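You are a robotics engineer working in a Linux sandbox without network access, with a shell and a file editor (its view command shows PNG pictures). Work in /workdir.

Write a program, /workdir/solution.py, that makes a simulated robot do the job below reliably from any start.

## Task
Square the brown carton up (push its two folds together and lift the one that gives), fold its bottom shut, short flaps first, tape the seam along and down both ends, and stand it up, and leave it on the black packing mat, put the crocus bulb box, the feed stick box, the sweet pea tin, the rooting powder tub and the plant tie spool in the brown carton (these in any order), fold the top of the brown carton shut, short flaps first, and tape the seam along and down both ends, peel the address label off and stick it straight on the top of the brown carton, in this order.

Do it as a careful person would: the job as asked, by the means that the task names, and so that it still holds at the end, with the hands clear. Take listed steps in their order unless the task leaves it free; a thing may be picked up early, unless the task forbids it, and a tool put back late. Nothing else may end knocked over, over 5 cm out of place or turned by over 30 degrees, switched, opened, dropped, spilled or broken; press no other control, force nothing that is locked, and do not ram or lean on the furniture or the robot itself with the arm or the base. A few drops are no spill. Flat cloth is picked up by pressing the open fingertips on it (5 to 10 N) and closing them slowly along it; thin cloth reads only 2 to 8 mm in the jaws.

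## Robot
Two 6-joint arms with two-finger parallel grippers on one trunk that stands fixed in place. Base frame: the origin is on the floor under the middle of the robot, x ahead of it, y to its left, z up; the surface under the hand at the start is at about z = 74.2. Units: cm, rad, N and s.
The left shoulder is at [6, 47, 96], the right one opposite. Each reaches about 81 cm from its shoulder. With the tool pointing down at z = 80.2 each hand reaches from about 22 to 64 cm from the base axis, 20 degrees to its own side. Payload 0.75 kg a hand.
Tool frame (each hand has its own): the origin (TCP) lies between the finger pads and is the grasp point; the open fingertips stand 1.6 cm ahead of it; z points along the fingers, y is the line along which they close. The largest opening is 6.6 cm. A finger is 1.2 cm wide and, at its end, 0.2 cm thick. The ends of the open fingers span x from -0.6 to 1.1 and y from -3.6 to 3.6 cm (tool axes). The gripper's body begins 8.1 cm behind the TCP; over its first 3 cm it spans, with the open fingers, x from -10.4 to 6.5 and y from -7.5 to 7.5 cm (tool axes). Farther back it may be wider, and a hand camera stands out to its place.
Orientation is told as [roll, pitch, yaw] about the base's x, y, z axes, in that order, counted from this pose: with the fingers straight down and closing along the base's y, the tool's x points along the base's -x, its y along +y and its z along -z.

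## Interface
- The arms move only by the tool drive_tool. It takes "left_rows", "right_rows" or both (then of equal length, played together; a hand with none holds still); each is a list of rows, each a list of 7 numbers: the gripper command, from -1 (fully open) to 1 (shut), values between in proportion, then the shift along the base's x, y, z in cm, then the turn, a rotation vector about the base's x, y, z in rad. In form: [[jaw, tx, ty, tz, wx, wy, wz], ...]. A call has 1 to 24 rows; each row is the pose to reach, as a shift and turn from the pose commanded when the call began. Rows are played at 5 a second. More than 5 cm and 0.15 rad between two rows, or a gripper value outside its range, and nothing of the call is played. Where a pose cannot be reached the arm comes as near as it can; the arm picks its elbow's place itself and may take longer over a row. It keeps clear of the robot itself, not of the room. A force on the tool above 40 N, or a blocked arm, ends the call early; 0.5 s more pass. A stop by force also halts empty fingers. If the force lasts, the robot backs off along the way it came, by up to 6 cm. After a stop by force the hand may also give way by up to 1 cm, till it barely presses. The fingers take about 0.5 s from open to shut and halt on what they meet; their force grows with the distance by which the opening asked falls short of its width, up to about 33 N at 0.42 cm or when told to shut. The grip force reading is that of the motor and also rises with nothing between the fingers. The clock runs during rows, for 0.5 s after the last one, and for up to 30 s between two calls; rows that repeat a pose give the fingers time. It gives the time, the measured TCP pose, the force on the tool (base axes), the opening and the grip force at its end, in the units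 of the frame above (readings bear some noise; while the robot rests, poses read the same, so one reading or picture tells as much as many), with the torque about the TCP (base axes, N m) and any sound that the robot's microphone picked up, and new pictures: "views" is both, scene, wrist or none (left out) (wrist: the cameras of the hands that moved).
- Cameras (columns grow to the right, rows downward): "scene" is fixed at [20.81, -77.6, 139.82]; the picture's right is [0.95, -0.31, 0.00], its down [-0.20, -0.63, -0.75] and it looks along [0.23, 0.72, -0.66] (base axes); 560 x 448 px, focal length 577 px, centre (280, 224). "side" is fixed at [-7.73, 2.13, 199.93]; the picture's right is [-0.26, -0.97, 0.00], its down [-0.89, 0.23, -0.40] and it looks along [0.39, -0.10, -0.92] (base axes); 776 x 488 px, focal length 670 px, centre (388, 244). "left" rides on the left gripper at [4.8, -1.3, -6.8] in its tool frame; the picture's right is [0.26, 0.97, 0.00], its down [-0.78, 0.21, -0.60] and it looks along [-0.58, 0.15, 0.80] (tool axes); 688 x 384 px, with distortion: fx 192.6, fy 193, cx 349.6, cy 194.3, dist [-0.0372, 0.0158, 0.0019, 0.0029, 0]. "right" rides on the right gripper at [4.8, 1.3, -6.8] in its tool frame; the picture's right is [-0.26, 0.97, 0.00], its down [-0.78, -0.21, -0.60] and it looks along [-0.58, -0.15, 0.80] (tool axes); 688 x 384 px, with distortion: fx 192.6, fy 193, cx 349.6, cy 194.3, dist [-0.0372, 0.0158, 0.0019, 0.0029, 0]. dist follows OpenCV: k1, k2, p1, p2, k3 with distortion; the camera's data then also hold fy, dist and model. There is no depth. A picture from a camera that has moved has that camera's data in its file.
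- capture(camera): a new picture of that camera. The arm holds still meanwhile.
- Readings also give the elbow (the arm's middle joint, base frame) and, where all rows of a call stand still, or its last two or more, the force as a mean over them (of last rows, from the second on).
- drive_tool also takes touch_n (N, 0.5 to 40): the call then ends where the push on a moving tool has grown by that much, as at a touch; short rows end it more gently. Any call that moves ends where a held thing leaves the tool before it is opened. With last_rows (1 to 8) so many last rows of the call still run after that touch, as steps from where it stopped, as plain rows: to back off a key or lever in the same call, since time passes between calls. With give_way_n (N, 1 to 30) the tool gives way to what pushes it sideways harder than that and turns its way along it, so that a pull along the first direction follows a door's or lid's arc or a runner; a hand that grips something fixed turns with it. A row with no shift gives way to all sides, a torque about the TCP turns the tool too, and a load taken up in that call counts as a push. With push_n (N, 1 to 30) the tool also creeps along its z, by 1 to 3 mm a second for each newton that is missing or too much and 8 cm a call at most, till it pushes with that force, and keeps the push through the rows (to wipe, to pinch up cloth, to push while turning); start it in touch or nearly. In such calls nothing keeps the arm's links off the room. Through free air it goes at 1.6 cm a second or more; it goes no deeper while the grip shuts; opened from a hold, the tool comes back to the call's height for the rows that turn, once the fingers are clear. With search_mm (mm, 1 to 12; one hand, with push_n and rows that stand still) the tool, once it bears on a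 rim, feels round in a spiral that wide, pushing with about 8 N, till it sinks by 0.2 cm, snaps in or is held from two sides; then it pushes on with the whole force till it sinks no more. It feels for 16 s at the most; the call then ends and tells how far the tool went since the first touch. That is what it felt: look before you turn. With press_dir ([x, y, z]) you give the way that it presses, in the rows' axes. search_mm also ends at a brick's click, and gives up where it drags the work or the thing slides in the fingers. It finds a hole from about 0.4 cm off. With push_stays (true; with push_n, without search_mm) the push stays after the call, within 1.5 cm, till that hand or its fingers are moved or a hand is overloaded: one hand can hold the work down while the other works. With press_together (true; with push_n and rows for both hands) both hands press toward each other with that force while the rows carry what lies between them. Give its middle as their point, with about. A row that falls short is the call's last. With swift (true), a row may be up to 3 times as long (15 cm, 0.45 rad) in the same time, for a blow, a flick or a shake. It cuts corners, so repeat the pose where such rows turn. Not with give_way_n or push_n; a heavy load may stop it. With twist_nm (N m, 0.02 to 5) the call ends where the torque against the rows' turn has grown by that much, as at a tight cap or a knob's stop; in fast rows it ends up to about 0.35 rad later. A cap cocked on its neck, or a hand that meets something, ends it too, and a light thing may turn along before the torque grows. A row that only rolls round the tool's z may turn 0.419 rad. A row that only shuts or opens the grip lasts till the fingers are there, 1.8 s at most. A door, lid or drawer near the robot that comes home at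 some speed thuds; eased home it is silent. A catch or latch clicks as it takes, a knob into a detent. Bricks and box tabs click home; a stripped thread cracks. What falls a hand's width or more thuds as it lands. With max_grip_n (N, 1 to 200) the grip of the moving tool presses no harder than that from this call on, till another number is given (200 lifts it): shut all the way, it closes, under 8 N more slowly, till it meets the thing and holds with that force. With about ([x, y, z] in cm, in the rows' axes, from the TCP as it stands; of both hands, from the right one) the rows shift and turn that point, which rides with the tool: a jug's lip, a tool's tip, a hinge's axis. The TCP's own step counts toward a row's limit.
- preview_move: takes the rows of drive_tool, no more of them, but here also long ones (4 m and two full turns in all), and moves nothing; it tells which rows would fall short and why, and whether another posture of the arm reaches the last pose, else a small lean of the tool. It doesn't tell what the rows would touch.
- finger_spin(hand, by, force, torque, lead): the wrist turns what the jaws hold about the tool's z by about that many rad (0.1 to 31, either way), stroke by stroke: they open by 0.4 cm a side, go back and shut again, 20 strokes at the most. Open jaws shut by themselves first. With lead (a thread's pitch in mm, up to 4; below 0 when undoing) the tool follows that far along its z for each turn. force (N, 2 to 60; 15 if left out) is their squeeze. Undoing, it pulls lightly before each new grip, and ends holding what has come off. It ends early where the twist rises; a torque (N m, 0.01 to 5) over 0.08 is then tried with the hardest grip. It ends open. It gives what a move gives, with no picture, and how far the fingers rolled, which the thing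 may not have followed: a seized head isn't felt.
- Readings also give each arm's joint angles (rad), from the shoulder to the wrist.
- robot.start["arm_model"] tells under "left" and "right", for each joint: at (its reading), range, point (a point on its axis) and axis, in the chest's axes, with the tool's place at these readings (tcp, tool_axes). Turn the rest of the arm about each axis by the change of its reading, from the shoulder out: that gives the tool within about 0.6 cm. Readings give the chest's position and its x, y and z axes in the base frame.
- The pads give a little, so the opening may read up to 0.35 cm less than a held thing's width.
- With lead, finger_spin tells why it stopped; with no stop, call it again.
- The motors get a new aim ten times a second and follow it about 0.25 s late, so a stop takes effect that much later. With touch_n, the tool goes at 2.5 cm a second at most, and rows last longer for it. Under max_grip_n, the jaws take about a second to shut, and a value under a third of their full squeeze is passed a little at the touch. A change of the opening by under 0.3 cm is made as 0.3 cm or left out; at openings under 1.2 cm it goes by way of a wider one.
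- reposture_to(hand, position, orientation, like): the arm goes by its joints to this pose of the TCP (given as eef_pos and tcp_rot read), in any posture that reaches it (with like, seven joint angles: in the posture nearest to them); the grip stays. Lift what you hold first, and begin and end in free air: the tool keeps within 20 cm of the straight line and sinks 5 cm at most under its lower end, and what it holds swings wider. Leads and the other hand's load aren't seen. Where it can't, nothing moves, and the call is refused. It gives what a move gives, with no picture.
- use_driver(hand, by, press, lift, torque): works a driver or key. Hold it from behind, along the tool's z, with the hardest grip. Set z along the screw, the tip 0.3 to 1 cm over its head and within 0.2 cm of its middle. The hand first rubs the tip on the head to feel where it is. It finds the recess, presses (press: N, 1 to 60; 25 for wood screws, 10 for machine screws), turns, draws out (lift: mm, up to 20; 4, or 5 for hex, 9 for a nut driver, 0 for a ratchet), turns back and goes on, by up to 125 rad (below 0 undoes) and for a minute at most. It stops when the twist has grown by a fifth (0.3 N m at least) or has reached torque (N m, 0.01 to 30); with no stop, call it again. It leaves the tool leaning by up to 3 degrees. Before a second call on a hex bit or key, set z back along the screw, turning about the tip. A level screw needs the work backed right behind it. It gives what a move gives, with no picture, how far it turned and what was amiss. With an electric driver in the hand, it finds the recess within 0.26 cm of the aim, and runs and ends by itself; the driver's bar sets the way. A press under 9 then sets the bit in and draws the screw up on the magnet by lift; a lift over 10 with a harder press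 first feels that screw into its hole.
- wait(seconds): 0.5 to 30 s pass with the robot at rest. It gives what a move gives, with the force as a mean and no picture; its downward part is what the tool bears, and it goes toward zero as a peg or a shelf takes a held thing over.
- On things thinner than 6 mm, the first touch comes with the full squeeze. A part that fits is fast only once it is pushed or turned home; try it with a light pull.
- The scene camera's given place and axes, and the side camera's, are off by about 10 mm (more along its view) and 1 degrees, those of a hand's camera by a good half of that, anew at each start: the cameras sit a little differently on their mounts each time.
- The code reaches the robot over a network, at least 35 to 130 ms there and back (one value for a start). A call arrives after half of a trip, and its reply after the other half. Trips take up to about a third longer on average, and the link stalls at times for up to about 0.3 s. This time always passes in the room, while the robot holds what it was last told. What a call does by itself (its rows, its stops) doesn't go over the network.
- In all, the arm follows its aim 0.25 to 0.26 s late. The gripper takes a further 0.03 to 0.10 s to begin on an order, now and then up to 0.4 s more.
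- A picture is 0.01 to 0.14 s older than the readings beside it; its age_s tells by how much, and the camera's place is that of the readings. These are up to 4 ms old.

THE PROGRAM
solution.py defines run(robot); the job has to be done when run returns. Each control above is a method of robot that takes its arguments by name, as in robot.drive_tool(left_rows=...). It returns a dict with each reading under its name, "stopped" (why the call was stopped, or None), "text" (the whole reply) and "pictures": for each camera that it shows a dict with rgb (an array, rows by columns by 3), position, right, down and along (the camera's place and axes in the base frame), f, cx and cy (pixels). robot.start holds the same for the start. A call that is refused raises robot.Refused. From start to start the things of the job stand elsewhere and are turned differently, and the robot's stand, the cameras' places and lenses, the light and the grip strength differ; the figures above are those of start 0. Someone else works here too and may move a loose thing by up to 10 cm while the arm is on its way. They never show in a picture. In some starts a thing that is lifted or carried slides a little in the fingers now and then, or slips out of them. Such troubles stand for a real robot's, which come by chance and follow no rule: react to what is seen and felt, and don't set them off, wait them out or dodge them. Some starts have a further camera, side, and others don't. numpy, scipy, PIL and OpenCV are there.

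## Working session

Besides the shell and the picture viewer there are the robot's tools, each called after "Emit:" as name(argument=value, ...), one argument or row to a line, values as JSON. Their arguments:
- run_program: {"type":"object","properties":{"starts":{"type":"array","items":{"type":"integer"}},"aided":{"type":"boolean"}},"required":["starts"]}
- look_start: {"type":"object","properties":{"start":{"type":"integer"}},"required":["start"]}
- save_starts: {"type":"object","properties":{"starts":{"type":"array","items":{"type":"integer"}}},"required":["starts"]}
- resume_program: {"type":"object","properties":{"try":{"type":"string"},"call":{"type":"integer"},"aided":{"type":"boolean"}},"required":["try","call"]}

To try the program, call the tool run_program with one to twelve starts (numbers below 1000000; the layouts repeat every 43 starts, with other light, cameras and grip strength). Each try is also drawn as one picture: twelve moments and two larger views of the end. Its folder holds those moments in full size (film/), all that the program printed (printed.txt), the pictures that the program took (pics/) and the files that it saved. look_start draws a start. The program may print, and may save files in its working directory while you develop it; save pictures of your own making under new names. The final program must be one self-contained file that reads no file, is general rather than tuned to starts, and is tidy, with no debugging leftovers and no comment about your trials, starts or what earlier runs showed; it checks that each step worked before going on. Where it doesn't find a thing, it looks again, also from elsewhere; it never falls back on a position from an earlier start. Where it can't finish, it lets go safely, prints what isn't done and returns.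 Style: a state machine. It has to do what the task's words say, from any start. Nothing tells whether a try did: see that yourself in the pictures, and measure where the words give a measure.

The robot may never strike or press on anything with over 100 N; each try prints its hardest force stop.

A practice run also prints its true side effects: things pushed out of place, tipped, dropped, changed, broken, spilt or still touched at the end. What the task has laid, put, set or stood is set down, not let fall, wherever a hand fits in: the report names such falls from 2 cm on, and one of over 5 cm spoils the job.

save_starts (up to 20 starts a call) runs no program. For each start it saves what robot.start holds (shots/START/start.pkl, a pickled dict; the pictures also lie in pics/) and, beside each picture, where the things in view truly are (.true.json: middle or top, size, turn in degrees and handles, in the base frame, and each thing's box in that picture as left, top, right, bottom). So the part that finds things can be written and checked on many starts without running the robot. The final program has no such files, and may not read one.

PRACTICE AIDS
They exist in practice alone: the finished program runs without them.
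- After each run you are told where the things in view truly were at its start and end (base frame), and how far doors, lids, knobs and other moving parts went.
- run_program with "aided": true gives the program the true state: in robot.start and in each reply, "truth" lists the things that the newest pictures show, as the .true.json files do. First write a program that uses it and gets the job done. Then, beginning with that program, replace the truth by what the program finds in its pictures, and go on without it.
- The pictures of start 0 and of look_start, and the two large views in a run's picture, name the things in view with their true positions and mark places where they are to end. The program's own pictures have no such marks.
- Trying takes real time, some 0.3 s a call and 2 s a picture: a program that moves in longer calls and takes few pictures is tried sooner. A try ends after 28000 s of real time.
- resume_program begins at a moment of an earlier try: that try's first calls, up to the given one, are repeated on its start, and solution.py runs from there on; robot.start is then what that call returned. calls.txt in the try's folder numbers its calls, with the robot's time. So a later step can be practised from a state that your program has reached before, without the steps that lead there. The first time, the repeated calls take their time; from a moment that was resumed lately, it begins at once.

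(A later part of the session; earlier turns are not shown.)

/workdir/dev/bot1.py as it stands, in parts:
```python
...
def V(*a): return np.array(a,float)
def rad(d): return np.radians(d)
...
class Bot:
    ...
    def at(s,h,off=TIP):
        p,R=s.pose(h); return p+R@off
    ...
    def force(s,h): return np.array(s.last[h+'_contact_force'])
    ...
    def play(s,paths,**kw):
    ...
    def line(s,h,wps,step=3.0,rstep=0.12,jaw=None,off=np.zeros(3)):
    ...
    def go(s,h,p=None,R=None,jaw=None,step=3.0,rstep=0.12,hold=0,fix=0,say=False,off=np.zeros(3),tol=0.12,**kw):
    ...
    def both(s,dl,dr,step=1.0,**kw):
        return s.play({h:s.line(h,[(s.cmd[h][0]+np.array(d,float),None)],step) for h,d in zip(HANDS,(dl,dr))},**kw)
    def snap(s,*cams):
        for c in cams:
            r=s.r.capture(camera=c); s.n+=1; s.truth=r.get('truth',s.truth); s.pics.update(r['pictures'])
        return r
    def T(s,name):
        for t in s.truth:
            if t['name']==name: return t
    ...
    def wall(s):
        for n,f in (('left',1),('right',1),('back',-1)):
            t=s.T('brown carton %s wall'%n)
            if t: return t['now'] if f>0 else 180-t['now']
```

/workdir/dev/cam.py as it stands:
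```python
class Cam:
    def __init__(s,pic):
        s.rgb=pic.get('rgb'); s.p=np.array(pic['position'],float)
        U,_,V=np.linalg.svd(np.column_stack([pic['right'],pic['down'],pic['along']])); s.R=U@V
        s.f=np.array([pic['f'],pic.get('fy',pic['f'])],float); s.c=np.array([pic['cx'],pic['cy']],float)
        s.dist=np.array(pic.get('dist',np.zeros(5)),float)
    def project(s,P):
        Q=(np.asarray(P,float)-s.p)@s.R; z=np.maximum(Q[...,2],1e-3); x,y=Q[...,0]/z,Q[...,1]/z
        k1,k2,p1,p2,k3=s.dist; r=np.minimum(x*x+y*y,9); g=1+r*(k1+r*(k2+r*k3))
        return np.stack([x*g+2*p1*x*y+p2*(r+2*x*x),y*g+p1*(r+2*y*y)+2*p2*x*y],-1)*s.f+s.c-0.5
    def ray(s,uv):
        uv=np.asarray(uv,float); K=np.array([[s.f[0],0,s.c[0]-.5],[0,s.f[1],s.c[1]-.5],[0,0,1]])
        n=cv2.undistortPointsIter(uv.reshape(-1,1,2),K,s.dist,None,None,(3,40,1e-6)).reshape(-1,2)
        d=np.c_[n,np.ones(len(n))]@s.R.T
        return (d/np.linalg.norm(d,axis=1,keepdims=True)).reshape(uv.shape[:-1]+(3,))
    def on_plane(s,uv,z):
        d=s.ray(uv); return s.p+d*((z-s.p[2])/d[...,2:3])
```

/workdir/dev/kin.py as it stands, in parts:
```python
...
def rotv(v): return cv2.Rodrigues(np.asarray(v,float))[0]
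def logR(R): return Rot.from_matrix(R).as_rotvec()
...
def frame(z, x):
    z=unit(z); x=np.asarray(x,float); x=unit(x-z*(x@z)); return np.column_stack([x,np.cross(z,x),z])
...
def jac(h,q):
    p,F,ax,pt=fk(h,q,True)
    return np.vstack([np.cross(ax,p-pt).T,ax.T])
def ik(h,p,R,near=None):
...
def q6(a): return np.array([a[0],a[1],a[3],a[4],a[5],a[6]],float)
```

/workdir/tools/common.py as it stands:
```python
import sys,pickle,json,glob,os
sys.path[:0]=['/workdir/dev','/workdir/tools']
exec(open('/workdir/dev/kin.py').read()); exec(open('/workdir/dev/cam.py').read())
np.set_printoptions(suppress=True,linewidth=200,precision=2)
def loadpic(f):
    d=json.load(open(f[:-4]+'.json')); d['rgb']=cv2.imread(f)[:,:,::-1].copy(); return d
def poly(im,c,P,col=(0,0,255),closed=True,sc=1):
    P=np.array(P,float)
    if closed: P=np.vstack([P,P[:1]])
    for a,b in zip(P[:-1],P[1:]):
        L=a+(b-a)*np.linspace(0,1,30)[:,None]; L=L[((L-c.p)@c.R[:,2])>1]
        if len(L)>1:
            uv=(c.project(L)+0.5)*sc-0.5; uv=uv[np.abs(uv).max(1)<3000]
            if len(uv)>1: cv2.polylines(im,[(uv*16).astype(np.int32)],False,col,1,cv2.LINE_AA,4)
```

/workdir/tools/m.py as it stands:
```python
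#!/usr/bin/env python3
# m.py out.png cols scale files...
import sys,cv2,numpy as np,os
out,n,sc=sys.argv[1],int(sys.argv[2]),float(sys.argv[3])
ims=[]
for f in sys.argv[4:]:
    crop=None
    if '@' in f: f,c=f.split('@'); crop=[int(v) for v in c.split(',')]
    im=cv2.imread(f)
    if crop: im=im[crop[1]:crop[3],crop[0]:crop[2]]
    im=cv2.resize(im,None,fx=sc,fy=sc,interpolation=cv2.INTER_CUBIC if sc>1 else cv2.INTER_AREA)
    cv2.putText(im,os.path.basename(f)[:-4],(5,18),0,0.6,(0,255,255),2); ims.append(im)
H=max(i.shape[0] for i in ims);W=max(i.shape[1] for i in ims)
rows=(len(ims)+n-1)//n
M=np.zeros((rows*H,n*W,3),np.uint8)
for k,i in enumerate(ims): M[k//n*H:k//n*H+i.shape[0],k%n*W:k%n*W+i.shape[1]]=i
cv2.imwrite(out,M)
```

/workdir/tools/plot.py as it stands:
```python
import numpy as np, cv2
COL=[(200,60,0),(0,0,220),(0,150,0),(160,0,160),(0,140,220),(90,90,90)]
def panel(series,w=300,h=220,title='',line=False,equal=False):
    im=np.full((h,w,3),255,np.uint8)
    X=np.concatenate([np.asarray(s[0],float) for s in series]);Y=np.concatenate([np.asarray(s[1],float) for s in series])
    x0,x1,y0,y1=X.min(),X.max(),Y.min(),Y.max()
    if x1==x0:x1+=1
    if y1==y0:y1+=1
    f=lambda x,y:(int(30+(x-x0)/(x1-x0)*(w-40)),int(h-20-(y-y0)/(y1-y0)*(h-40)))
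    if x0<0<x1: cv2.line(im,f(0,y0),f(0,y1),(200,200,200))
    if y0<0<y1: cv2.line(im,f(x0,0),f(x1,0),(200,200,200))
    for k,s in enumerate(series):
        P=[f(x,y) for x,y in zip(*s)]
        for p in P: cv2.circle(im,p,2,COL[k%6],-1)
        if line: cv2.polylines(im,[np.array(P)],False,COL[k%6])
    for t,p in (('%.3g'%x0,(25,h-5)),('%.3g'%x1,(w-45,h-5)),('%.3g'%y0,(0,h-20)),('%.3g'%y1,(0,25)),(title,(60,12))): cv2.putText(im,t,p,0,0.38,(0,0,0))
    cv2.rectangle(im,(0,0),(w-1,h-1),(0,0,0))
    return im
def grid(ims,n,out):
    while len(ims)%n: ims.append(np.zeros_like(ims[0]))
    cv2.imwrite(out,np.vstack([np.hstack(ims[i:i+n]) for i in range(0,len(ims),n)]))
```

Emit:
run_program(
  starts=[21],
  aided=true,
)

```text
start 21: the program ran to its end; ended at 79 s after 72 calls; force stops 0; side effects: sw carton is still touched; sw carton back is still touched; picture: runs/019_start21/film.png
truly, at the start (base frame, cm): brown carton middle [38.5, 0.5, 74.4], turned -90.0 degrees; black packing mat top [38.5, -7.0, 74.2], turned 90.0 degrees; crocus bulb box middle [33.4, 27.2, 76.0], turned -89.0 degrees; brown carton inside top [34.0, 0.5, 82.0], turned -90.0 degrees; feed stick box middle [42.5, 24.8, 75.2], turned -70.0 degrees; sweet pea tin middle [54.4, 19.2, 75.1], turned -37.0 degrees; rooting powder tub middle [56.6, 27.4, 76.0], turned -85.0 degrees; plant tie spool middle [56.5, 3.4, 76.0], turned 29.0 degrees; address label middle [61.5, -17.0, 81.5], turned -90.0 degrees; hanging planter middle [57.0, 41.0, 121.1], turned 90.0 degrees; brown carton front bottom flap middle [29.6, 0.5, 74.4], turned to 0.0 degrees (shut 90.0, open 0.0); brown carton back bottom flap middle [29.6, -14.5, 75.3], turned to 0.0 degrees (shut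 90.0, open 0.0); brown carton left wall middle [38.5, 4.0, 75.0], turned to 2.0 degrees (shut 90.0, open 0.0); brown carton left bottom flap middle [30.0, 4.0, 75.0], turned to 0.0 degrees (shut 90.0, open 0.0); brown carton back wall middle [38.5, -14.5, 75.3], turned to 178.0 degrees (shut 90.0, open 0.0); brown carton left top flap middle [47.0, 4.0, 75.0], turned to 0.0 degrees (shut 90.0, open 0.0)
truly, at the end (base frame, cm): brown carton middle [39.0, 1.9, 74.7], turned -89.0 degrees; black packing mat top [38.5, -7.0, 74.2], turned 90.0 degrees; crocus bulb box middle [33.4, 27.2, 76.0], turned -89.0 degrees; brown carton inside top [34.7, 1.7, 82.5], turned -89.0 degrees; feed stick box middle [42.5, 24.8, 75.2], turned -70.0 degrees; sweet pea tin middle [54.4, 19.2, 75.1], turned -37.0 degrees; rooting powder tub middle [56.6, 27.4, 76.0], turned -85.0 degrees; plant tie spool middle [56.5, 3.4, 76.0], turned 29.0 degrees; address label middle [61.5, -17.0, 81.5], turned -90.0 degrees; brown carton back wall middle [39.3, -12.7, 78.5], turned to 166.2 degrees (shut 90.0, open 0.0); brown carton left wall middle [39.0, 5.6, 77.0], turned to 13.8 degrees (shut 90.0, open 0.0); brown carton right top flap middle [47.8, -16.3, 76.0], turned to 0.3 degrees (shut 90.0, open 0.0); brown carton right bottom flap middle [30.8, -16.6, 76.4], turned to 0.0 degrees (shut 90.0, open 0.0); brown carton back top flap middle [48.1, -12.6, 78.2], turned to 0.0 degrees (shut 90.0, open 0.0); brown carton left bottom flap middle [30.5, 5.5, 77.2], turned to 0.0 degrees (shut 90.0, open 0.0); brown carton left top flap middle [47.4, 5.7, 76.8], turned to 0.0 degrees (shut 90.0, open 0.0)
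truly, parts that move: brown carton front bottom flap turns from 90 (shut) to 0 (open) degrees: 0 at the start, 0 to 0 on the way, -0 at the end; brown carton back bottom flap turns from 90 (shut) to 0 (open) degrees: 0 at the start, 0 to 0 on the way, 0 at the end; brown carton left wall turns from 90 (shut) to 0 (open) degrees: 2 at the start, 2 to 13.8 on the way, 13.8 at the end; brown carton left bottom flap turns from 90 (shut) to 0 (open) degrees: 0 at the start, 0 to 0 on the way, 0 at the end; brown carton back wall turns from 90 (shut) to 0 (open) degrees: 178 at the start, 166.2 to 178 on the way, 166.2 at the end; brown carton left top flap turns from 90 (shut) to 0 (open) degrees: 0 at the start, 0 to 0 on the way, 0 at the end; brown carton front top flap turns from 90 (shut) to 0 (open) degrees: 0 at the start, 0 to 0 on the way, 0 at the end; brown carton back top flap turns from 90 (shut) to 0 (open) degrees: 0 at the start, 0 to 0 on the way, 0 at the end
z0 {'left': 74.66, 'right': 74.24}
0.95 [0.02, 0.87] gap 33.42 [ 0.   0.4 -0.3] [-5.6 -6.5  3.5]
z0 {'left': 74.68, 'right': 74.29}
0.7 [-0.01, 0.52] gap 37.2 [2.8 2.3 2.1] [ -5.9 -12.7   1.7]
[(2, 2.0, 6, -10), (2, 2.0, 9, -10), (3, 2.0, 11, -13), (3, 2.0, 15, -14), (3, 2.0, 18, -15), (4, 2.0, 21, -16), (2, 13.7, 22, -16)]
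```

```bash
cd /workdir; tail -8 runs/019_start21/calls.txt; P=runs/019_start21/pics; ls $P | grep png; python tools/m.py tmp/a.png 2 1 $(ls $P/*right.png | sed -n 3,4p) $(ls $P/*left.png | sed -n 4p) $(ls $P/*scene.png | tail -1)
```

```text
65 74.8 s drive_tool
66 75.8 s drive_tool
67 76.8 s drive_tool
68 77.9 s drive_tool
69 78.9 s drive_tool
70 79.1 s capture
71 79.2 s capture
72 79.4 s capture
000_left.png
000_right.png
000_scene.png
000_side.png
001_side.png
038_left.png
039_right.png
072_left.png
073_right.png
084_left.png
085_right.png
086_scene.png
```

View /workdir/tmp/a.png

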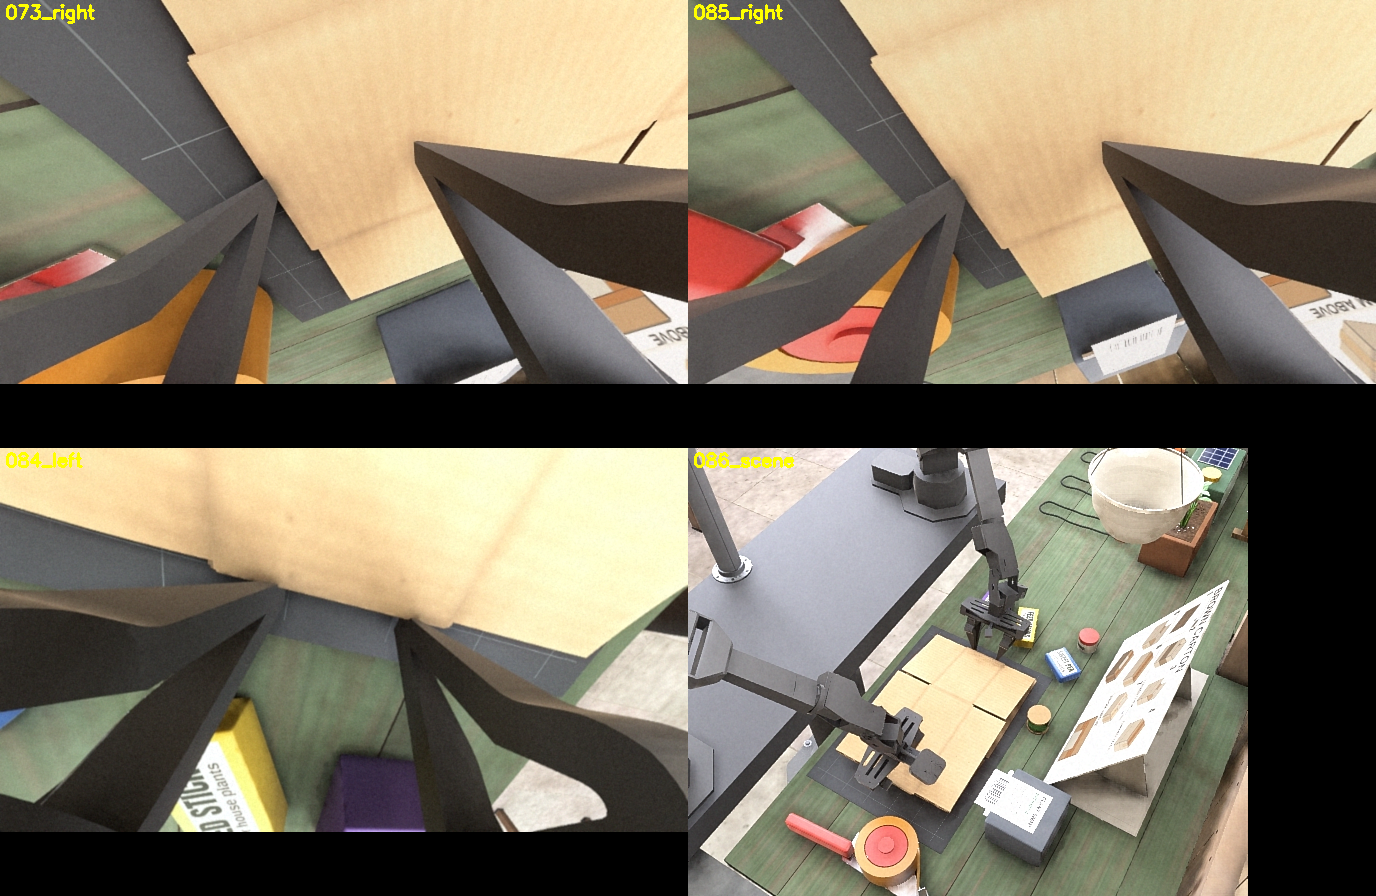

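```bash
cd /workdir; cat > dev/e7.py <<'EOF'
def run(robot):
    b=Bot(robot); b.jaw={'left':-0.6,'right':-1}
    b.snap('side','scene')
    E={'left':V(0.6,0,1.6),'right':V(0,-3.3,1.6)}
    RR=frame([0,np.sin(rad(14)),-np.cos(rad(14))],[-1,0,0])
    B=V(39.0,-9.1,74.4)
    def arc(t): return B+15*V(0,-np.cos(rad(t)),np.sin(rad(t)))
    print(b.at('right',E['right']),arc(14))
    def to(t0,t1):
        ts=np.linspace(t0,t1,int(abs(t1-t0)/5)+1)[1:]
        b.play({'right':b.line('right',[(arc(t),RR) for t in ts],off=E['right'])})
        print(t1,b.wall(),b.T('brown carton')['centre'],b.T('brown carton')['tilt'],b.at('right',E['right'])-arc(t1),b.force('left'),b.force('right'))
    b.go('right',arc(20)-0.6*Y,RR,off=E['right'],step=0.5)
    print(b.wall(),b.force('left'),b.force('right'))
    to(20,30); to(30,45); to(45,60)
    b.snap('scene','right')
    to(60,50); to(50,40); to(40,30);
    b.snap('scene','right')
EOF
./mk dev/e7.py
```

```text
(no output)
```

Emit:
resume_program(
  try="019_start21",
  call=69,
  aided=true,
)

```text
start 21: the program ran to its end; ended at 88 s after 13 calls; force stops 0; side effects: sw carton right is still touched; sw carton back is still touched; sw carton left is still touched; picture: runs/020_start21/film.png
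truly, at the start (base frame, cm): brown carton middle [38.5, 0.5, 74.4], turned -90.0 degrees; black packing mat top [38.5, -7.0, 74.2], turned 90.0 degrees; crocus bulb box middle [33.4, 27.2, 76.0], turned -89.0 degrees; brown carton inside top [34.0, 0.5, 82.0], turned -90.0 degrees; feed stick box middle [42.5, 24.8, 75.2], turned -70.0 degrees; sweet pea tin middle [54.4, 19.2, 75.1], turned -37.0 degrees; rooting powder tub middle [56.6, 27.4, 76.0], turned -85.0 degrees; plant tie spool middle [56.5, 3.4, 76.0], turned 29.0 degrees; address label middle [61.5, -17.0, 81.5], turned -90.0 degrees; hanging planter middle [57.0, 41.0, 121.1], turned 90.0 degrees; brown carton front bottom flap middle [29.6, 0.5, 74.4], turned to 0.0 degrees (shut 90.0, open 0.0); brown carton back bottom flap middle [29.6, -14.5, 75.3], turned to 0.0 degrees (shut 90.0, open 0.0); brown carton left wall middle [38.5, 4.0, 75.0], turned to 2.0 degrees (shut 90.0, open 0.0); brown carton left bottom flap middle [30.0, 4.0, 75.0], turned to 0.0 degrees (shut 90.0, open 0.0); brown carton back wall middle [38.5, -14.5, 75.3], turned to 178.0 degrees (shut 90.0, open 0.0); brown carton left top flap middle [47.0, 4.0, 75.0], turned to 0.0 degrees (shut 90.0, open 0.0)
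truly, at the end (base frame, cm): brown carton middle [39.2, 1.5, 74.7], turned -89.0 degrees; black packing mat top [38.5, -7.0, 74.2], turned 90.0 degrees; crocus bulb box middle [33.4, 27.2, 76.0], turned -89.0 degrees; brown carton inside top [34.7, 1.2, 82.3], turned -89.0 degrees; feed stick box middle [42.5, 24.8, 75.2], turned -70.0 degrees; sweet pea tin middle [54.4, 19.2, 75.1], turned -37.0 degrees; rooting powder tub middle [56.6, 27.4, 76.0], turned -85.0 degrees; plant tie spool middle [56.5, 3.4, 76.0], turned 29.0 degrees; address label middle [61.5, -17.0, 81.5], turned -90.0 degrees; brown carton right wall middle [39.4, -15.4, 79.2], turned to 41.5 degrees (shut 90.0, open 0.0); brown carton left wall middle [39.1, 6.8, 80.1], turned to 41.5 degrees (shut 90.0, open 0.0); brown carton back wall middle [39.3, -10.0, 84.7], turned to 138.5 degrees (shut 90.0, open 0.0); brown carton right top flap middle [47.9, -15.3, 79.2], turned to 0.6 degrees (shut 90.0, open 0.0); brown carton left bottom flap middle [30.6, 6.7, 80.1], turned to 0.0 degrees (shut 90.0, open 0.0); brown carton right bottom flap middle [30.9, -15.5, 79.2], turned to 0.0 degrees (shut 90.0, open 0.0); brown carton left top flap middle [47.6, 6.9, 80.1], turned to -0.2 degrees (shut 90.0, open 0.0)
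truly, parts that move: brown carton front bottom flap turns from 90 (shut) to 0 (open) degrees: 0 at the start, 0 to 0 on the way, -0 at the end; brown carton back bottom flap turns from 90 (shut) to 0 (open) degrees: 0 at the start, 0 to 0 on the way, 0 at the end; brown carton left wall turns from 90 (shut) to 0 (open) degrees: 2 at the start, 2 to 76.1 on the way, 41.5 at the end; brown carton left bottom flap turns from 90 (shut) to 0 (open) degrees: 0 at the start, 0 to 0 on the way, 0 at the end; brown carton back wall turns from 90 (shut) to 0 (open) degrees: 178 at the start, 103.9 to 178 on the way, 138.5 at the end; brown carton left top flap turns from 90 (shut) to 0 (open) degrees: 0 at the start, -0.2 to 0 on the way, -0.2 at the end; brown carton front top flap turns from 90 (shut) to 0 (open) degrees: 0 at the start, 0 to 0 on the way, 0 at the end; brown carton back top flap turns from 90 (shut) to 0 (open) degrees: 0 at the start, 0 to 0 on the way, 0 at the end
[ 40.03 -23.9   78.1 ] [ 39.   -23.65  78.03]
23.4 [-12.9  21.3  13. ] [  7.9 -10.6   0.8]
30 32.3 [38.9, 1.8, 74.7] 2 [ 0.77 -0.08  0.38] [-11.9  20.5  13. ] [ -2.4 -19.2   3.2]
45 54.0 [39.0, 1.7, 74.7] 2 [0.91 1.1  1.34] [-11.3  19.7  13. ] [ -2.8 -14.3   9.1]
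60 75.7 [38.9, 1.3, 74.8] 2 [0.26 2.6  1.56] [-7.3 15.1  8.8] [-3.8 -8.7  4.3]
50 70.3 [38.9, 1.2, 74.7] 2 [0.27 3.35 2.6 ] [-5.2 14.2  6.3] [ 1.9 -3.4 16.1]
40 58.1 [39.0, 1.3, 74.7] 2 [0.56 2.49 2.99] [-6.5 15.6  6.6] [ -1.8 -11.5  21.6]
30 41.8 [39.2, 1.5, 74.7] 2 [1.06 1.02 2.3 ] [-6.5 17.4  9. ] [ -1.8 -17.7  18. ]
```

```bash
cd /workdir; cat dev/e3.py | head -50; python -c "
import pickle
L=pickle.load(open('runs/005_start0/log.pkl','rb'))
print(type(L),len(L)); print(L[1] if not isinstance(L[1],dict) else {k:(v if k!='pictures' else '') for k,v in L[1].items()})
" | cut -c1-2500
```

```text
import pickle
def run(robot):
    rng=np.random.default_rng(1)
    last=robot.start
    cmd={h:(np.array(last[h+'_eef_pos'],float), rpy2R(last[h+'_tcp_rot'])) for h in ('left','right')}
    log=[]
    def strip(r): return {k:v for k,v in r.items() if k not in ('truth',)}
    log.append((dict(cmd),strip(last)))
    for it in range(60):
        tg={}
        for h in ('left','right'):
            s=SG[h]
            while True:
                q=q6(last[h+'_joint angles'])
                if it%3==0:
                    p=np.array([rng.uniform(28,42),-s*rng.uniform(16,32)-8,rng.uniform(88,100)])
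                    R=rotv(rng.normal(0,0.3,3))@frame([0,0.4*s,-1],Rz(rng.uniform(-1.3,1.3)+s*0.8)@[-1,0,0])
                else:
                    p=cmd[h][0]+rng.normal(0,1.2,3); R=rotv(rng.normal(0,0.06,3))@cmd[h][1]
                w=logR(R@cmd[h][1].T); ok=np.linalg.norm(w)<2.8
                for t in np.linspace(0,1,20):
                    q=ik(h,cmd[h][0]+(p-cmd[h][0])*t,rotv(w*t)@cmd[h][1],q)
                    if margin(q)<0.1 or q[4]<0.3 or q[2]<0.6: ok=False;break
                if ok: break
            tg[h]=(p,R,w)
        n=int(np.ceil(max(max(np.linalg.norm(tg[h][0]-cmd[h][0])/3,np.linalg.norm(tg[h][2])/0.12) for h in tg)))
        rows={h+'_rows':[[-1,*map(float,(tg[h][0]-cmd[h][0])*k/n),*map(float,tg[h][2]*k/n)] for k in range(1,n+1)] for h in tg}
        last=robot.drive_tool(**rows,views='wrist' if it%3==0 else 'none')
        cmd={h:tg[h][:2] for h in tg}
        if last['stopped'] or 'short' in last['text']: print(last['text'])
        log.append((dict(cmd),strip(last)))
    pickle.dump(log,open('log.pkl','wb'))
<class 'list'> 61
({'left': (array([35.16550275, 23.20741914, 89.72991535]), array([[-0.94165061, -0.30073852, -0.15116376],
       [-0.11045124,  0.70031739, -0.70523477],
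       [ 0.31795387, -0.64738852, -0.69267124]])), 'right': (array([ 33.72878791, -32.793499  ,  88.33070936]), array([[-0.28457255, -0.95622418, -0.06821861],
       [-0.89099481,  0.23755793,  0.3869037 ],
       [-0.3537608 ,  0.1708846 , -0.91959325]]))}, {'stopped': None, 'text': "clock: 3.0\nleft_eef_pos: [35.15, 23.07, 90.61]\nleft_tcp_rot: [-0.759, 0.311, 0.126]\nleft_contact_force: [0.9, -0.4, 2.6]\nleft_ft_torque: [0.08, -0.04, 0.08]\nleft_gripper_width: 6.61\nleft_gripper_force: 0.0\nleft_joint angles: [0.297, 0.173, 0.0, 2.135, 1.004, 1.021, -0.091]\nleft_elbow: [16.49, 43.82, 124.5]\nright_eef_pos: [33.69, -32.6, 88.99]\nright_tcp_rot: [0.204, -0.368, 1.26]\nright_contact_force: [1.6, 1.2, 1.7]\nright_ft_torque: [-0.08, 0.08, 0.04]\nright_gripper_width: 6.61\nright_gripper_force: 0.1\nright_joint angles: [0.216, 0.021, 0.0, 2.218, 0.517, 0.967, -1.395]\nright_elbow: [12.39, -45.6, 125.9]\nleft joints allow a turn about the tool's z of: [2.967, -3.142]\nright joints allow a turn about the tool's z of: [4.363, -1.571]\nchest position: [0.0, 0.0, 96.01]\nchest axes: [[1.0, 0.0, 0.0], [0.0, 1.0, 0.0], [0.0, 0.0, 1.0]]", 'clock': 3.0, 'left_eef_pos': [35.15, 23.07, 90.61], 'left_tcp_rot': [-0.759, 0.311, 0.126], 'left_contact_force': [0.9, -0.4, 2.6], 'left_ft_torque': [0.08, -0.04, 0.08], 'left_gripper_width': 6.61, 'left_gripper_force': 0.0, 'left_joint angles': [0.297, 0.173, 0.0, 2.135, 1.004, 1.021, -0.091], 'left_elbow': [16.49, 43.82, 124.5], 'right_eef_pos': [33.69, -32.6, 88.99], 'right_tcp_rot': [0.204, -0.368, 1.26], 'right_contact_force': [1.6, 1.2, 1.7], 'right_ft_torque': [-0.08, 0.08, 0.04], 'right_gripper_width': 6.61, 'right_gripper_force': 0.1, 'right_joint angles': [0.216, 0.021, 0.0, 2.218, 0.517, 0.967, -1.395], 'right_elbow': [12.39, -45.6,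 125.9], "left joints allow a turn about the tool's z of": [2.967, -3.142], "right joints allow a turn about the tool's z of": [4.363, -1.571], 'chest position': [0.0, 0.0, 96.01], 'chest axes': [[1.0, 0.0, 0.0], [0.0, 1.0, 0.0], [0.0, 0.0, 1.0]], 'pictures': {'right': {'position': array([ 31.68, -39.25,  93.72]), 'right': array([-0.8493,  0.4497,  0.2767]), 'down': array([0.4697, 0.4042, 0.7848]), 'along': array([ 0.2411,  0.7965, -0.5545]), 'f': 192.6, 'cx': 349.6, 'cy': 194.3, 'fy': 193.0, 'dist': array([-0.0372,  0.0158,  0.0019,  0.0029,  0.    ]), 'model': 'radial', 'age_s': 0.035, 'rgb': array([[[ 64,  65,  68],
        [ 63,  62,  66],
        [ 65,  66,  69],
        ...,
        [191, 203, 219],
        [191, 203, 218],
        [192, 202, 219]],

       [[ 65,  65,  69],
        [ 65,  65,  68],
        [ 66,  67,  70],
        ...,
        [191, 203, 219],
        [193, 204, 221],
        [193, 202, 220]],

       [[ 66,  66,  71],
        [ 66,  67,  71],
        [ 66,  67,  70],
        ...,
        [191, 201, 219],
        [193, 203, 220],
        [191, 201, 218]],

       ...,

       [[201, 172, 146],
        [201, 174, 147],
        [202, 174, 148],
        ...,
        [ 41,  38,  36],
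        [ 40,  38,  35],
        [ 41,  39,  35]],

       [[202, 174, 148],
        [202, 175, 148],
        [201, 174, 148],
        ...,
        [ 42,  39,  36],
        [ 42,  38,  36],
        [ 41,  38,  35]],

       [[202, 176, 149],
        [204, 177, 151],
        [204, 176, 151],
        ...,
        [ 40,  38,  34],
        [ 40,  38,  34],
        [ 41,  39,  34]]], shape=(384, 688, 3), dtype=uint8)}, 'left': {'position': array([31.87, 26.49, 97.57]), 'right': array([-0.533 ,  0.639 , -0.5546]), 'down': array([0.7505, 0.6598, 0.0388]), 'along': array([ 0.3908, -0.3955, -0.8312]), 'f': 192.6, 'cx': 349.6, 'cy': 194.3, 'fy': 193.0, 'dist': array([-0.0372,  0.0158,  0.0019,  0.0029,  0.    ]), 'model': 'radial', 'age_s': 0.03, 'rgb': array([[[249, 250, 246],
        [250, 249, 246],
        [253, 252, 251],
        ...,
        [ 53,  53,  58],
        [ 52,  52,  56],
        [ 48,  48,  51]],

       [[250, 250, 250],
        [249, 251, 251],
        [253, 254, 255],
        ...,
        [ 57,  56,  58],
        [ 55,  54,  58],
        [ 55,  55,  58]],

       [[250, 249, 253],
        [251, 252, 253],
        [250, 250, 250],
        ...,
        [ 57,  57,  57],
        [ 57,  56,  58],
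        [ 57,  59,  61]],

       ...,

       [[ 38,  38,  36],
        [ 38,  38,  37],
        [ 40,  40,  40],
        ...,
        [154, 171, 145],
        [154, 170, 146],
        [151, 167, 141]],

       [[ 33,  32,  33],
        [ 37,  37,  39],
        [ 36,  37,  40],
        ...,
        [152, 171, 144],
        [152, 171, 145],
        [150, 170, 141]],

       [[ 32,  32,  33],
        [ 36,  39,  38],
        [ 39,  40,  41],
        ...,
        [151, 169, 143],
        [151, 170, 142],
        [151, 168, 146]]], shape=(384, 688, 3), dtype=uint8)}}})
```

```bash
cd /workdir; cat > tools/fric.py <<'EOF'
exec(open('/workdir/tools/common.py').read())
L=pickle.load(open('runs/005_start0/log.pkl','rb'))
from plot import *
W=np.full((2*260,6*230,3),255,np.uint8)
for hi,h in enumerate(('left','right')):
    qm=np.array([q6(r[h+'_joint angles']) for c,r in L])
    qc=np.array([ik(h,*c[h],q) for (c,r),q in zip(L,qm)])
    # direction at the end of each move
    d=[]
    for k in range(1,len(L)):
        p0,Ra=L[k-1][0][h]; p1,R1=L[k][0][h]; w=logR(R1@Ra.T)
        d.append(qc[k]-qc[k-1] if k%3!=1 else (qc[k]-ik(h,p0+(p1-p0)*.8,rotv(w*.8)@Ra,qc[k]))*2)
    d=np.array(d); e=(qm-qc)[1:]
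    for j in range(6):
        for a,b,k in zip(d[:,j],e[:,j],range(99)):
            cv2.circle(W,(int(j*230+115+np.clip(a,-.11,.11)*1000),int(hi*260+130-b*4000)),2,(0,0,255) if k%3==0 else (255,0,0),-1)
        cv2.line(W,(j*230+115,hi*260),(j*230+115,hi*260+260),(0,0,0)); cv2.line(W,(j*230,hi*260+130),(j*230+220,hi*260+130),(0,0,0))
        for y in (-.02,-.01,.01,.02): cv2.line(W,(j*230+110,int(hi*260+130-y*4000)),(j*230+120,int(hi*260+130-y*4000)),(0,0,0))
    print(h,np.round(e.mean(0),4),np.round(e.std(0),4))
cv2.imwrite('tmp/a.png',W)
EOF
python tools/fric.py
```

```text
left [-0.   -0.   -0.    0.01  0.01 -0.  ] [0.01 0.01 0.01 0.02 0.02 0.03]
right [-0.01  0.   -0.    0.01  0.02 -0.01] [0.01 0.01 0.01 0.01 0.02 0.01]
```

View /workdir/tmp/a.png

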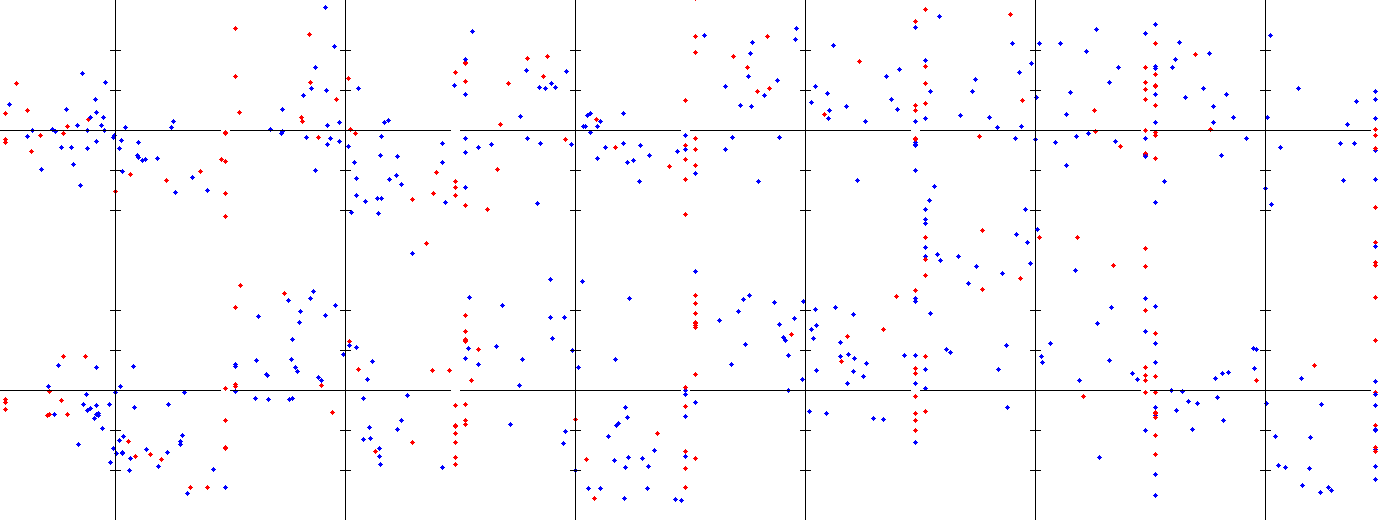

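```bash
cd /workdir; cat > dev/e8.py <<'EOF'
import pickle
def run(robot):
    b=Bot(robot)
    RR=frame([0,np.sin(rad(14)),-np.cos(rad(14))],[-1,0,0])
    RL=frame([0,-np.sin(rad(18)),-np.cos(rad(18))],[0,-1,0])
    b.go('right',V(38,-24,84),RR); b.go('left',V(38,12,84),RL)
    log=[]
    def rec(): log.append((dict(b.cmd),{k:v for k,v in b.last.items() if k not in('truth','pictures')}))
    rec()
    for ax in (Z,Y,X):
        for sg,n in ((1,12),(-1,20),(1,8)):
            for i in range(n):
                b.both(ax*sg*0.2,ax*sg*0.2); rec()
        for i in range(3): b.both(0*Z,0*Z); rec()
    pickle.dump(log,open('log.pkl','wb'))
EOF
./mk dev/e8.py
```

```text
(no output)
```

Emit:
run_program(
  starts=[21],
  aided=true,
)

```text
start 21: the program ran to its end; ended at 117 s after 131 calls; force stops 0; side effects: none; picture: runs/021_start21/film.png
truly, at the start (base frame, cm): brown carton middle [38.5, 0.5, 74.4], turned -90.0 degrees; black packing mat top [38.5, -7.0, 74.2], turned 90.0 degrees; crocus bulb box middle [33.4, 27.2, 76.0], turned -89.0 degrees; brown carton inside top [34.0, 0.5, 82.0], turned -90.0 degrees; feed stick box middle [42.5, 24.8, 75.2], turned -70.0 degrees; sweet pea tin middle [54.4, 19.2, 75.1], turned -37.0 degrees; rooting powder tub middle [56.6, 27.4, 76.0], turned -85.0 degrees; plant tie spool middle [56.5, 3.4, 76.0], turned 29.0 degrees; address label middle [61.5, -17.0, 81.5], turned -90.0 degrees; hanging planter middle [57.0, 41.0, 121.1], turned 90.0 degrees; brown carton front bottom flap middle [29.6, 0.5, 74.4], turned to 0.0 degrees (shut 90.0, open 0.0); brown carton back bottom flap middle [29.6, -14.5, 75.3], turned to 0.0 degrees (shut 90.0, open 0.0); brown carton left wall middle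 [38.5, 4.0, 75.0], turned to 2.0 degrees (shut 90.0, open 0.0); brown carton left bottom flap middle [30.0, 4.0, 75.0], turned to 0.0 degrees (shut 90.0, open 0.0); brown carton back wall middle [38.5, -14.5, 75.3], turned to 178.0 degrees (shut 90.0, open 0.0); brown carton left top flap middle [47.0, 4.0, 75.0], turned to 0.0 degrees (shut 90.0, open 0.0)
truly, at the end (base frame, cm): brown carton middle [38.5, 0.5, 74.4], turned -90.0 degrees; black packing mat top [38.5, -7.0, 74.2], turned 90.0 degrees; crocus bulb box middle [33.4, 27.2, 76.0], turned -89.0 degrees; brown carton inside top [34.0, 0.5, 82.0], turned -90.0 degrees; feed stick box middle [42.5, 24.8, 75.2], turned -70.0 degrees; sweet pea tin middle [54.4, 19.2, 75.1], turned -37.0 degrees; rooting powder tub middle [56.6, 27.4, 76.0], turned -85.0 degrees; plant tie spool middle [56.5, 3.4, 76.0], turned 29.0 degrees; address label middle [61.5, -17.0, 81.5], turned -90.0 degrees; brown carton left wall middle [38.5, 4.0, 75.0], turned to 2.0 degrees (shut 90.0, open 0.0); brown carton back wall middle [38.5, -14.5, 75.3], turned to 178.0 degrees (shut 90.0, open 0.0); brown carton left bottom flap middle [30.0, 4.0, 75.0], turned to 0.0 degrees (shut 90.0, open 0.0); brown carton back bottom flap middle [29.6, -14.5, 75.3], turned to 0.0 degrees (shut 90.0, open 0.0); brown carton left top flap middle [47.0, 4.0, 75.0], turned to 0.0 degrees (shut 90.0, open 0.0); red tape gun middle [42.9, -35.8, 76.9], turned 5.0 degrees; brown carton back top flap middle [47.4, -14.5, 75.3], turned to 0.0 degrees (shut 90.0, open 0.0)
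truly, parts that move: brown carton front bottom flap turns from 90 (shut) to 0 (open) degrees: 0 at the start, 0 to 0 on the way, 0 at the end; brown carton back bottom flap turns from 90 (shut) to 0 (open) degrees: 0 at the start, 0 to 0 on the way, 0 at the end; brown carton left wall turns from 90 (shut) to 0 (open) degrees: 2 at the start, 2 to 2 on the way, 2 at the end; brown carton left bottom flap turns from 90 (shut) to 0 (open) degrees: 0 at the start, 0 to 0 on the way, 0 at the end; brown carton back wall turns from 90 (shut) to 0 (open) degrees: 178 at the start, 178 to 178 on the way, 178 at the end; brown carton left top flap turns from 90 (shut) to 0 (open) degrees: 0 at the start, 0 to 0 on the way, 0 at the end; brown carton back top flap turns from 90 (shut) to 0 (open) degrees: 0 at the start, 0 to 0 on the way, 0 at the end; brown carton front top flap turns from 90 (shut) to 0 (open) degrees: 0 at the start, 0 to 0 on the way, 0 at the end
```

```bash
cd /workdir; cat tools/plot.py; cat > tools/fric2.py <<'EOF'
exec(open('/workdir/tools/common.py').read())
L=pickle.load(open(sys.argv[1]+'/log.pkl','rb'))
def panel(W,x0,y0,w,h,ys,sc,cols):
    cv2.rectangle(W,(x0,y0),(x0+w,y0+h),(200,200,200)); cv2.line(W,(x0,y0+h//2),(x0+w,y0+h//2),(200,200,200))
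    for y,c in zip(ys,cols):
        P=np.c_[x0+np.arange(len(y))*w/len(y),y0+h/2-np.array(y)*sc]
        cv2.polylines(W,[P.astype(np.int32)],False,c,1,cv2.LINE_AA)
W=np.full((9*130,1400,3),255,np.uint8)
for hi,h in enumerate(('left','right')):
    qm=np.array([q6(r[h+'_joint angles']) for c,r in L]); qc=np.array([ik(h,*c[h],q) for (c,r),q in zip(L,qm)])
    pm=np.array([r[h+'_eef_pos'] for c,r in L]); pc=np.array([c[h][0] for c,r in L])
    for j in range(3): panel(W,hi*700,j*130,690,128,[pc[:,j]-pc[0,j],pm[:,j]-pc[0,j]],22,[(0,0,0),(0,0,255)])
    for j in range(6): panel(W,hi*700,(j+3)*130,690,128,[qc[:,j]-qc[0,j],qm[:,j]-qc[0,j]],800,[(0,0,0),(0,0,255)])
cv2.imwrite('tmp/a.png',W)
EOF
python tools/fric2.py $(ls -d runs/* | tail -1)
```

```text
import numpy as np, cv2
COL=[(200,60,0),(0,0,220),(0,150,0),(160,0,160),(0,140,220),(90,90,90)]
def panel(series,w=300,h=220,title='',line=False,equal=False):
    im=np.full((h,w,3),255,np.uint8)
    X=np.concatenate([np.asarray(s[0],float) for s in series]);Y=np.concatenate([np.asarray(s[1],float) for s in series])
    x0,x1,y0,y1=X.min(),X.max(),Y.min(),Y.max()
    if x1==x0:x1+=1
    if y1==y0:y1+=1
    f=lambda x,y:(int(30+(x-x0)/(x1-x0)*(w-40)),int(h-20-(y-y0)/(y1-y0)*(h-40)))
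    if x0<0<x1: cv2.line(im,f(0,y0),f(0,y1),(200,200,200))
    if y0<0<y1: cv2.line(im,f(x0,0),f(x1,0),(200,200,200))
    for k,s in enumerate(series):
        P=[f(x,y) for x,y in zip(*s)]
        for p in P: cv2.circle(im,p,2,COL[k%6],-1)
        if line: cv2.polylines(im,[np.array(P)],False,COL[k%6])
    for t,p in (('%.3g'%x0,(25,h-5)),('%.3g'%x1,(w-45,h-5)),('%.3g'%y0,(0,h-20)),('%.3g'%y1,(0,25)),(title,(60,12))): cv2.putText(im,t,p,0,0.38,(0,0,0))
    cv2.rectangle(im,(0,0),(w-1,h-1),(0,0,0))
    return im
def grid(ims,n,out):
    while len(ims)%n: ims.append(np.zeros_like(ims[0]))
    cv2.imwrite(out,np.vstack([np.hstack(ims[i:i+n]) for i in range(0,len(ims),n)]))
```

View /workdir/tmp/a.png

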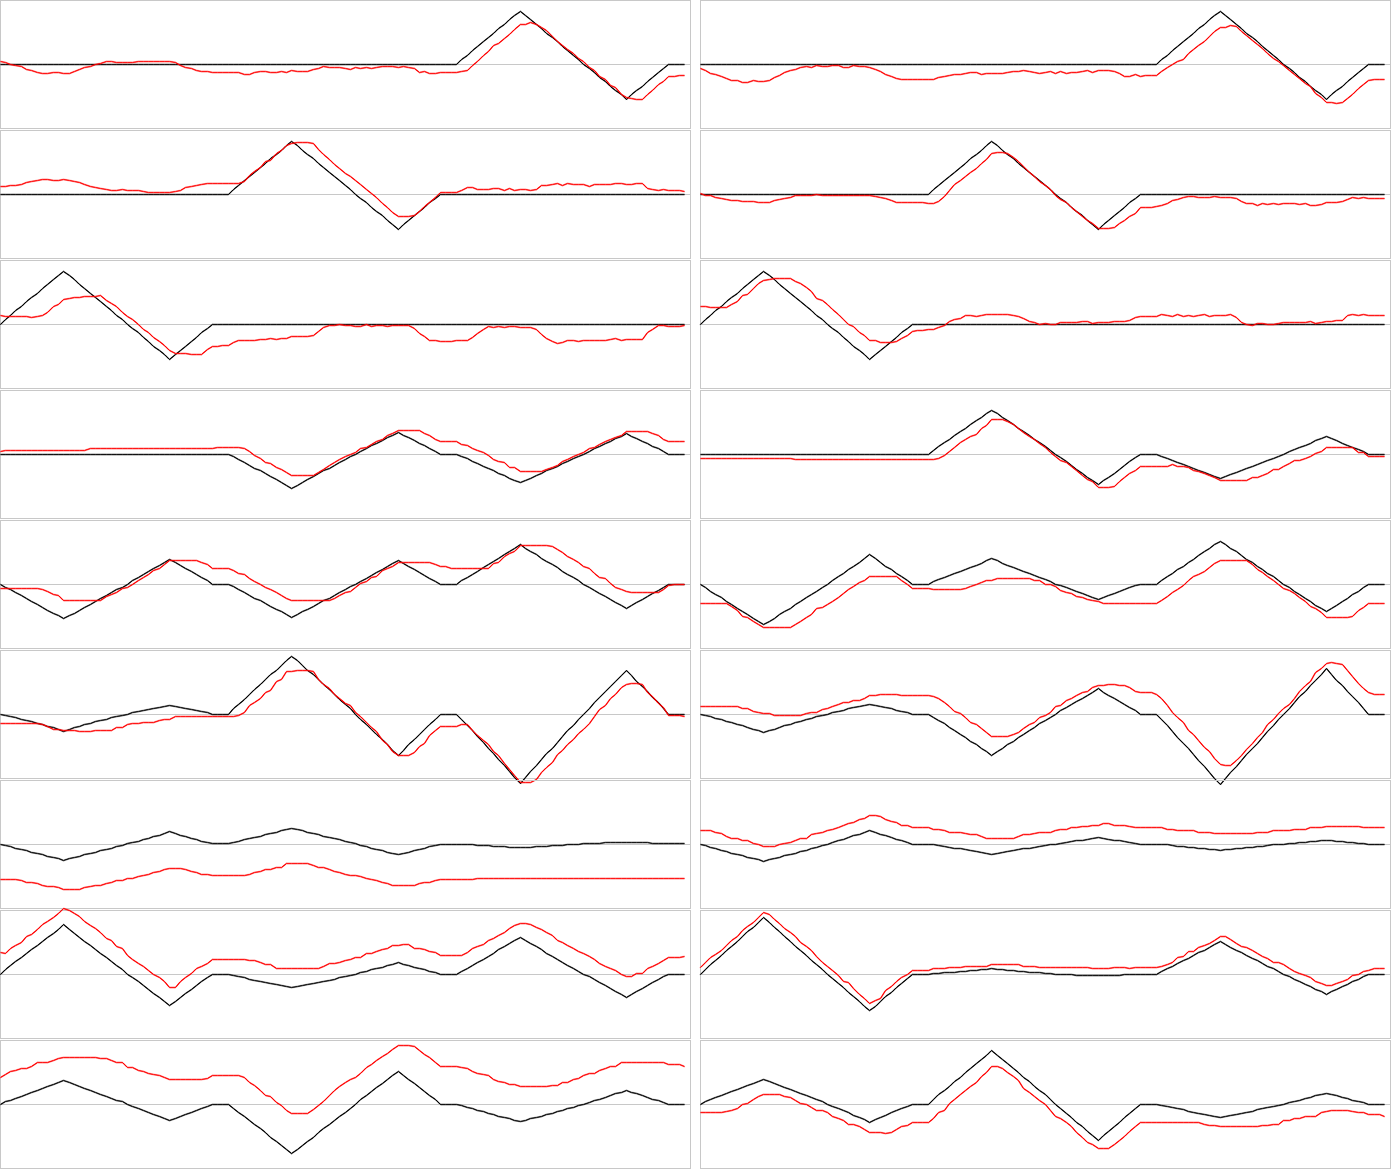

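```bash
cd /workdir; cat > tools/fric3.py <<'EOF'
exec(open('/workdir/tools/common.py').read())
from scipy.optimize import least_squares
np.set_printoptions(precision=4)
L=pickle.load(open(sys.argv[1]+'/log.pkl','rb'))
for hi,h in enumerate(('left','right')):
    qm=np.array([q6(r[h+'_joint angles']) for c,r in L]); qc=np.array([ik(h,*c[h],q) for (c,r),q in zip(L,qm)])
    out=[]
    for j in range(6):
        def sim(x):
            d,b=x; y=[qm[0,j]]
            for u in qc[1:,j]: y.append(np.clip(y[-1],u+b-abs(d),u+b+abs(d)))
            return np.array(y)-qm[:,j]
        r=least_squares(sim,[0.004,(qm-qc)[:,j].mean()],x_scale=0.001)
        out.append([*r.x,r.fun.std()])
    print(h); print(np.array(out).T)
    # force readings -> joint torque
    T=[]
    for (c,r),q in zip(L,qm):
        J=jac(h,q); J[:3]/=100
        T.append(J.T@np.r_[r[h+'_contact_force'],r[h+'_ft_torque']])
    T=np.array(T); E=qm-qc
    print('K',np.array([np.polyfit(E[:,j],T[:,j],1)[0] for j in range(6)]),'tau range',T.min(0),T.max(0))
EOF
python tools/fric3.py runs/021_start21
```

```text
left
[[ 0.0056  0.0119  0.0083  0.0024  0.0022  0.0067]
 [ 0.0101  0.009  -0.0075 -0.0416  0.0222  0.0408]
 [ 0.0018  0.0013  0.0016  0.0013  0.0014  0.0023]]
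K [  46.6009   31.0685  224.6775  -45.066  -222.38      9.8489] tau range [-1.0029 -1.5976 -2.7442 -0.4001 -1.649  -0.1618] [1.1513 1.9995 2.9504 0.3753 1.6073 0.1453]
right
[[ 0.0064  0.01    0.0083  0.0017  0.0018  0.0051]
 [-0.0085 -0.0149  0.0163  0.0183  0.008  -0.0173]
 [ 0.001   0.0013  0.0019  0.0008  0.0012  0.0013]]
K [  39.1667   35.1636  201.3319  -44.3474 -236.861    11.5532] tau range [-0.8443 -1.4203 -2.3335 -0.3711 -1.4287 -0.1577] [0.8304 1.7638 2.6858 0.3267 1.4433 0.1351]
```

```bash
cd /workdir; grep -h -o "STOP.*" runs/0*/printed.txt | sed 's/STOP [0-9]* *//' | cut -c1-300 | sort | uniq -c | sort -rn | head -12; grep -h -i "short" runs/0*/printed.txt | cut -c1-400 | head -5; grep -h "as much as" runs/0*/printed.txt | head -2
```

```text
      6 stopped in row 2 (left hand): the force on the tool passed its limit at 40 N (the readings are from after the stop); the commanded pose is now the mea
      3 stopped in row 6 (right hand): the force on the tool changed by as much as 
      2 stopped in row 5 (left hand): the force on the tool changed by as much as w
      1 stopped in row 6 (right hand): the arm was blocked (hand on something outsi
      1 stopped in row 5 (left hand): the force on the tool changed by as much as was asked; the commanded pose now lies on the row's line, as far along as the tool got
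      1 stopped in row 3 (right hand): the force on the tool changed by as much as was asked; the commanded pose now lies on the row's line, as far along as the tool got
      1 stopped in row 3 (left hand): the force on the tool passed its limit at 40 
      1 stopped in row 2 (left hand): the force on the tool passed its limit at 40 N (the readings are 
      1 stopped in row 2 (left hand): the force on the tool changed by as much as w
      1 stopped in row 1 (right hand): the force on the tool passed its limit at 50 N (the readings are from after the stop); the commanded pose is now the me
      1 stopped in row 1 (right hand): the force on the tool passed its limit at 46 N (the readings are from after the stop); the commanded pose is now the me
      1 stopped in row 1 (right hand): the force on the tool passed its limit at 40 N (the readings are from after the stop); the commanded pose is now the me
{'stopped': None, 'text': 'right hand would fall short: row 1 (row 1: joint 2 at its end (1 is at the shoulder); short by 35.7 cm and 0.0 rad; no clear posture reaches the last pose from here)', 'right hand would fall short': 'row 1 (row 1: joint 2 at its end (1 is at the shoulder); short by 35.7 cm and 0.0 rad; no clear posture reaches the last pose from here)', 'truth': [{'name': 'brown carton',
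  ++ {'left hand out of reach, approached as far as the arm can': 'row 3 (row 3: joint 2 at its end (1 is at the shoulder); short by 0.4 cm and 0.0 rad)'}
  ++ {'left hand out of reach, approached as far as the arm can': 'row 3 (row 3: joint 2 at its end (1 is at the shoulder); short by 0.4 cm and 0.0 rad)'}
  ++ {'left hand out of reach, approached as far as the arm can': 'row 3 (row 3: joint 2 at its end (1 is at the shoulder); short by 0.4 cm and 0.0 rad)'}
  ++ {'left hand out of reach, approached as far as the arm can': 'row 2 (row 2: joint 2 at its end (1 is at the shoulder); short by 0.3 cm and 0.0 rad)'}
  ++ {'stopped in row 5 (left hand)': "the force on the tool changed by as much as was asked; the commanded pose now lies on the row's line, as far along as the tool got"}
  STOP stopped in row 5 (left hand): the force on the tool changed by as much as was asked; the commanded pose now lies on the row's line, as far along as the tool got
```

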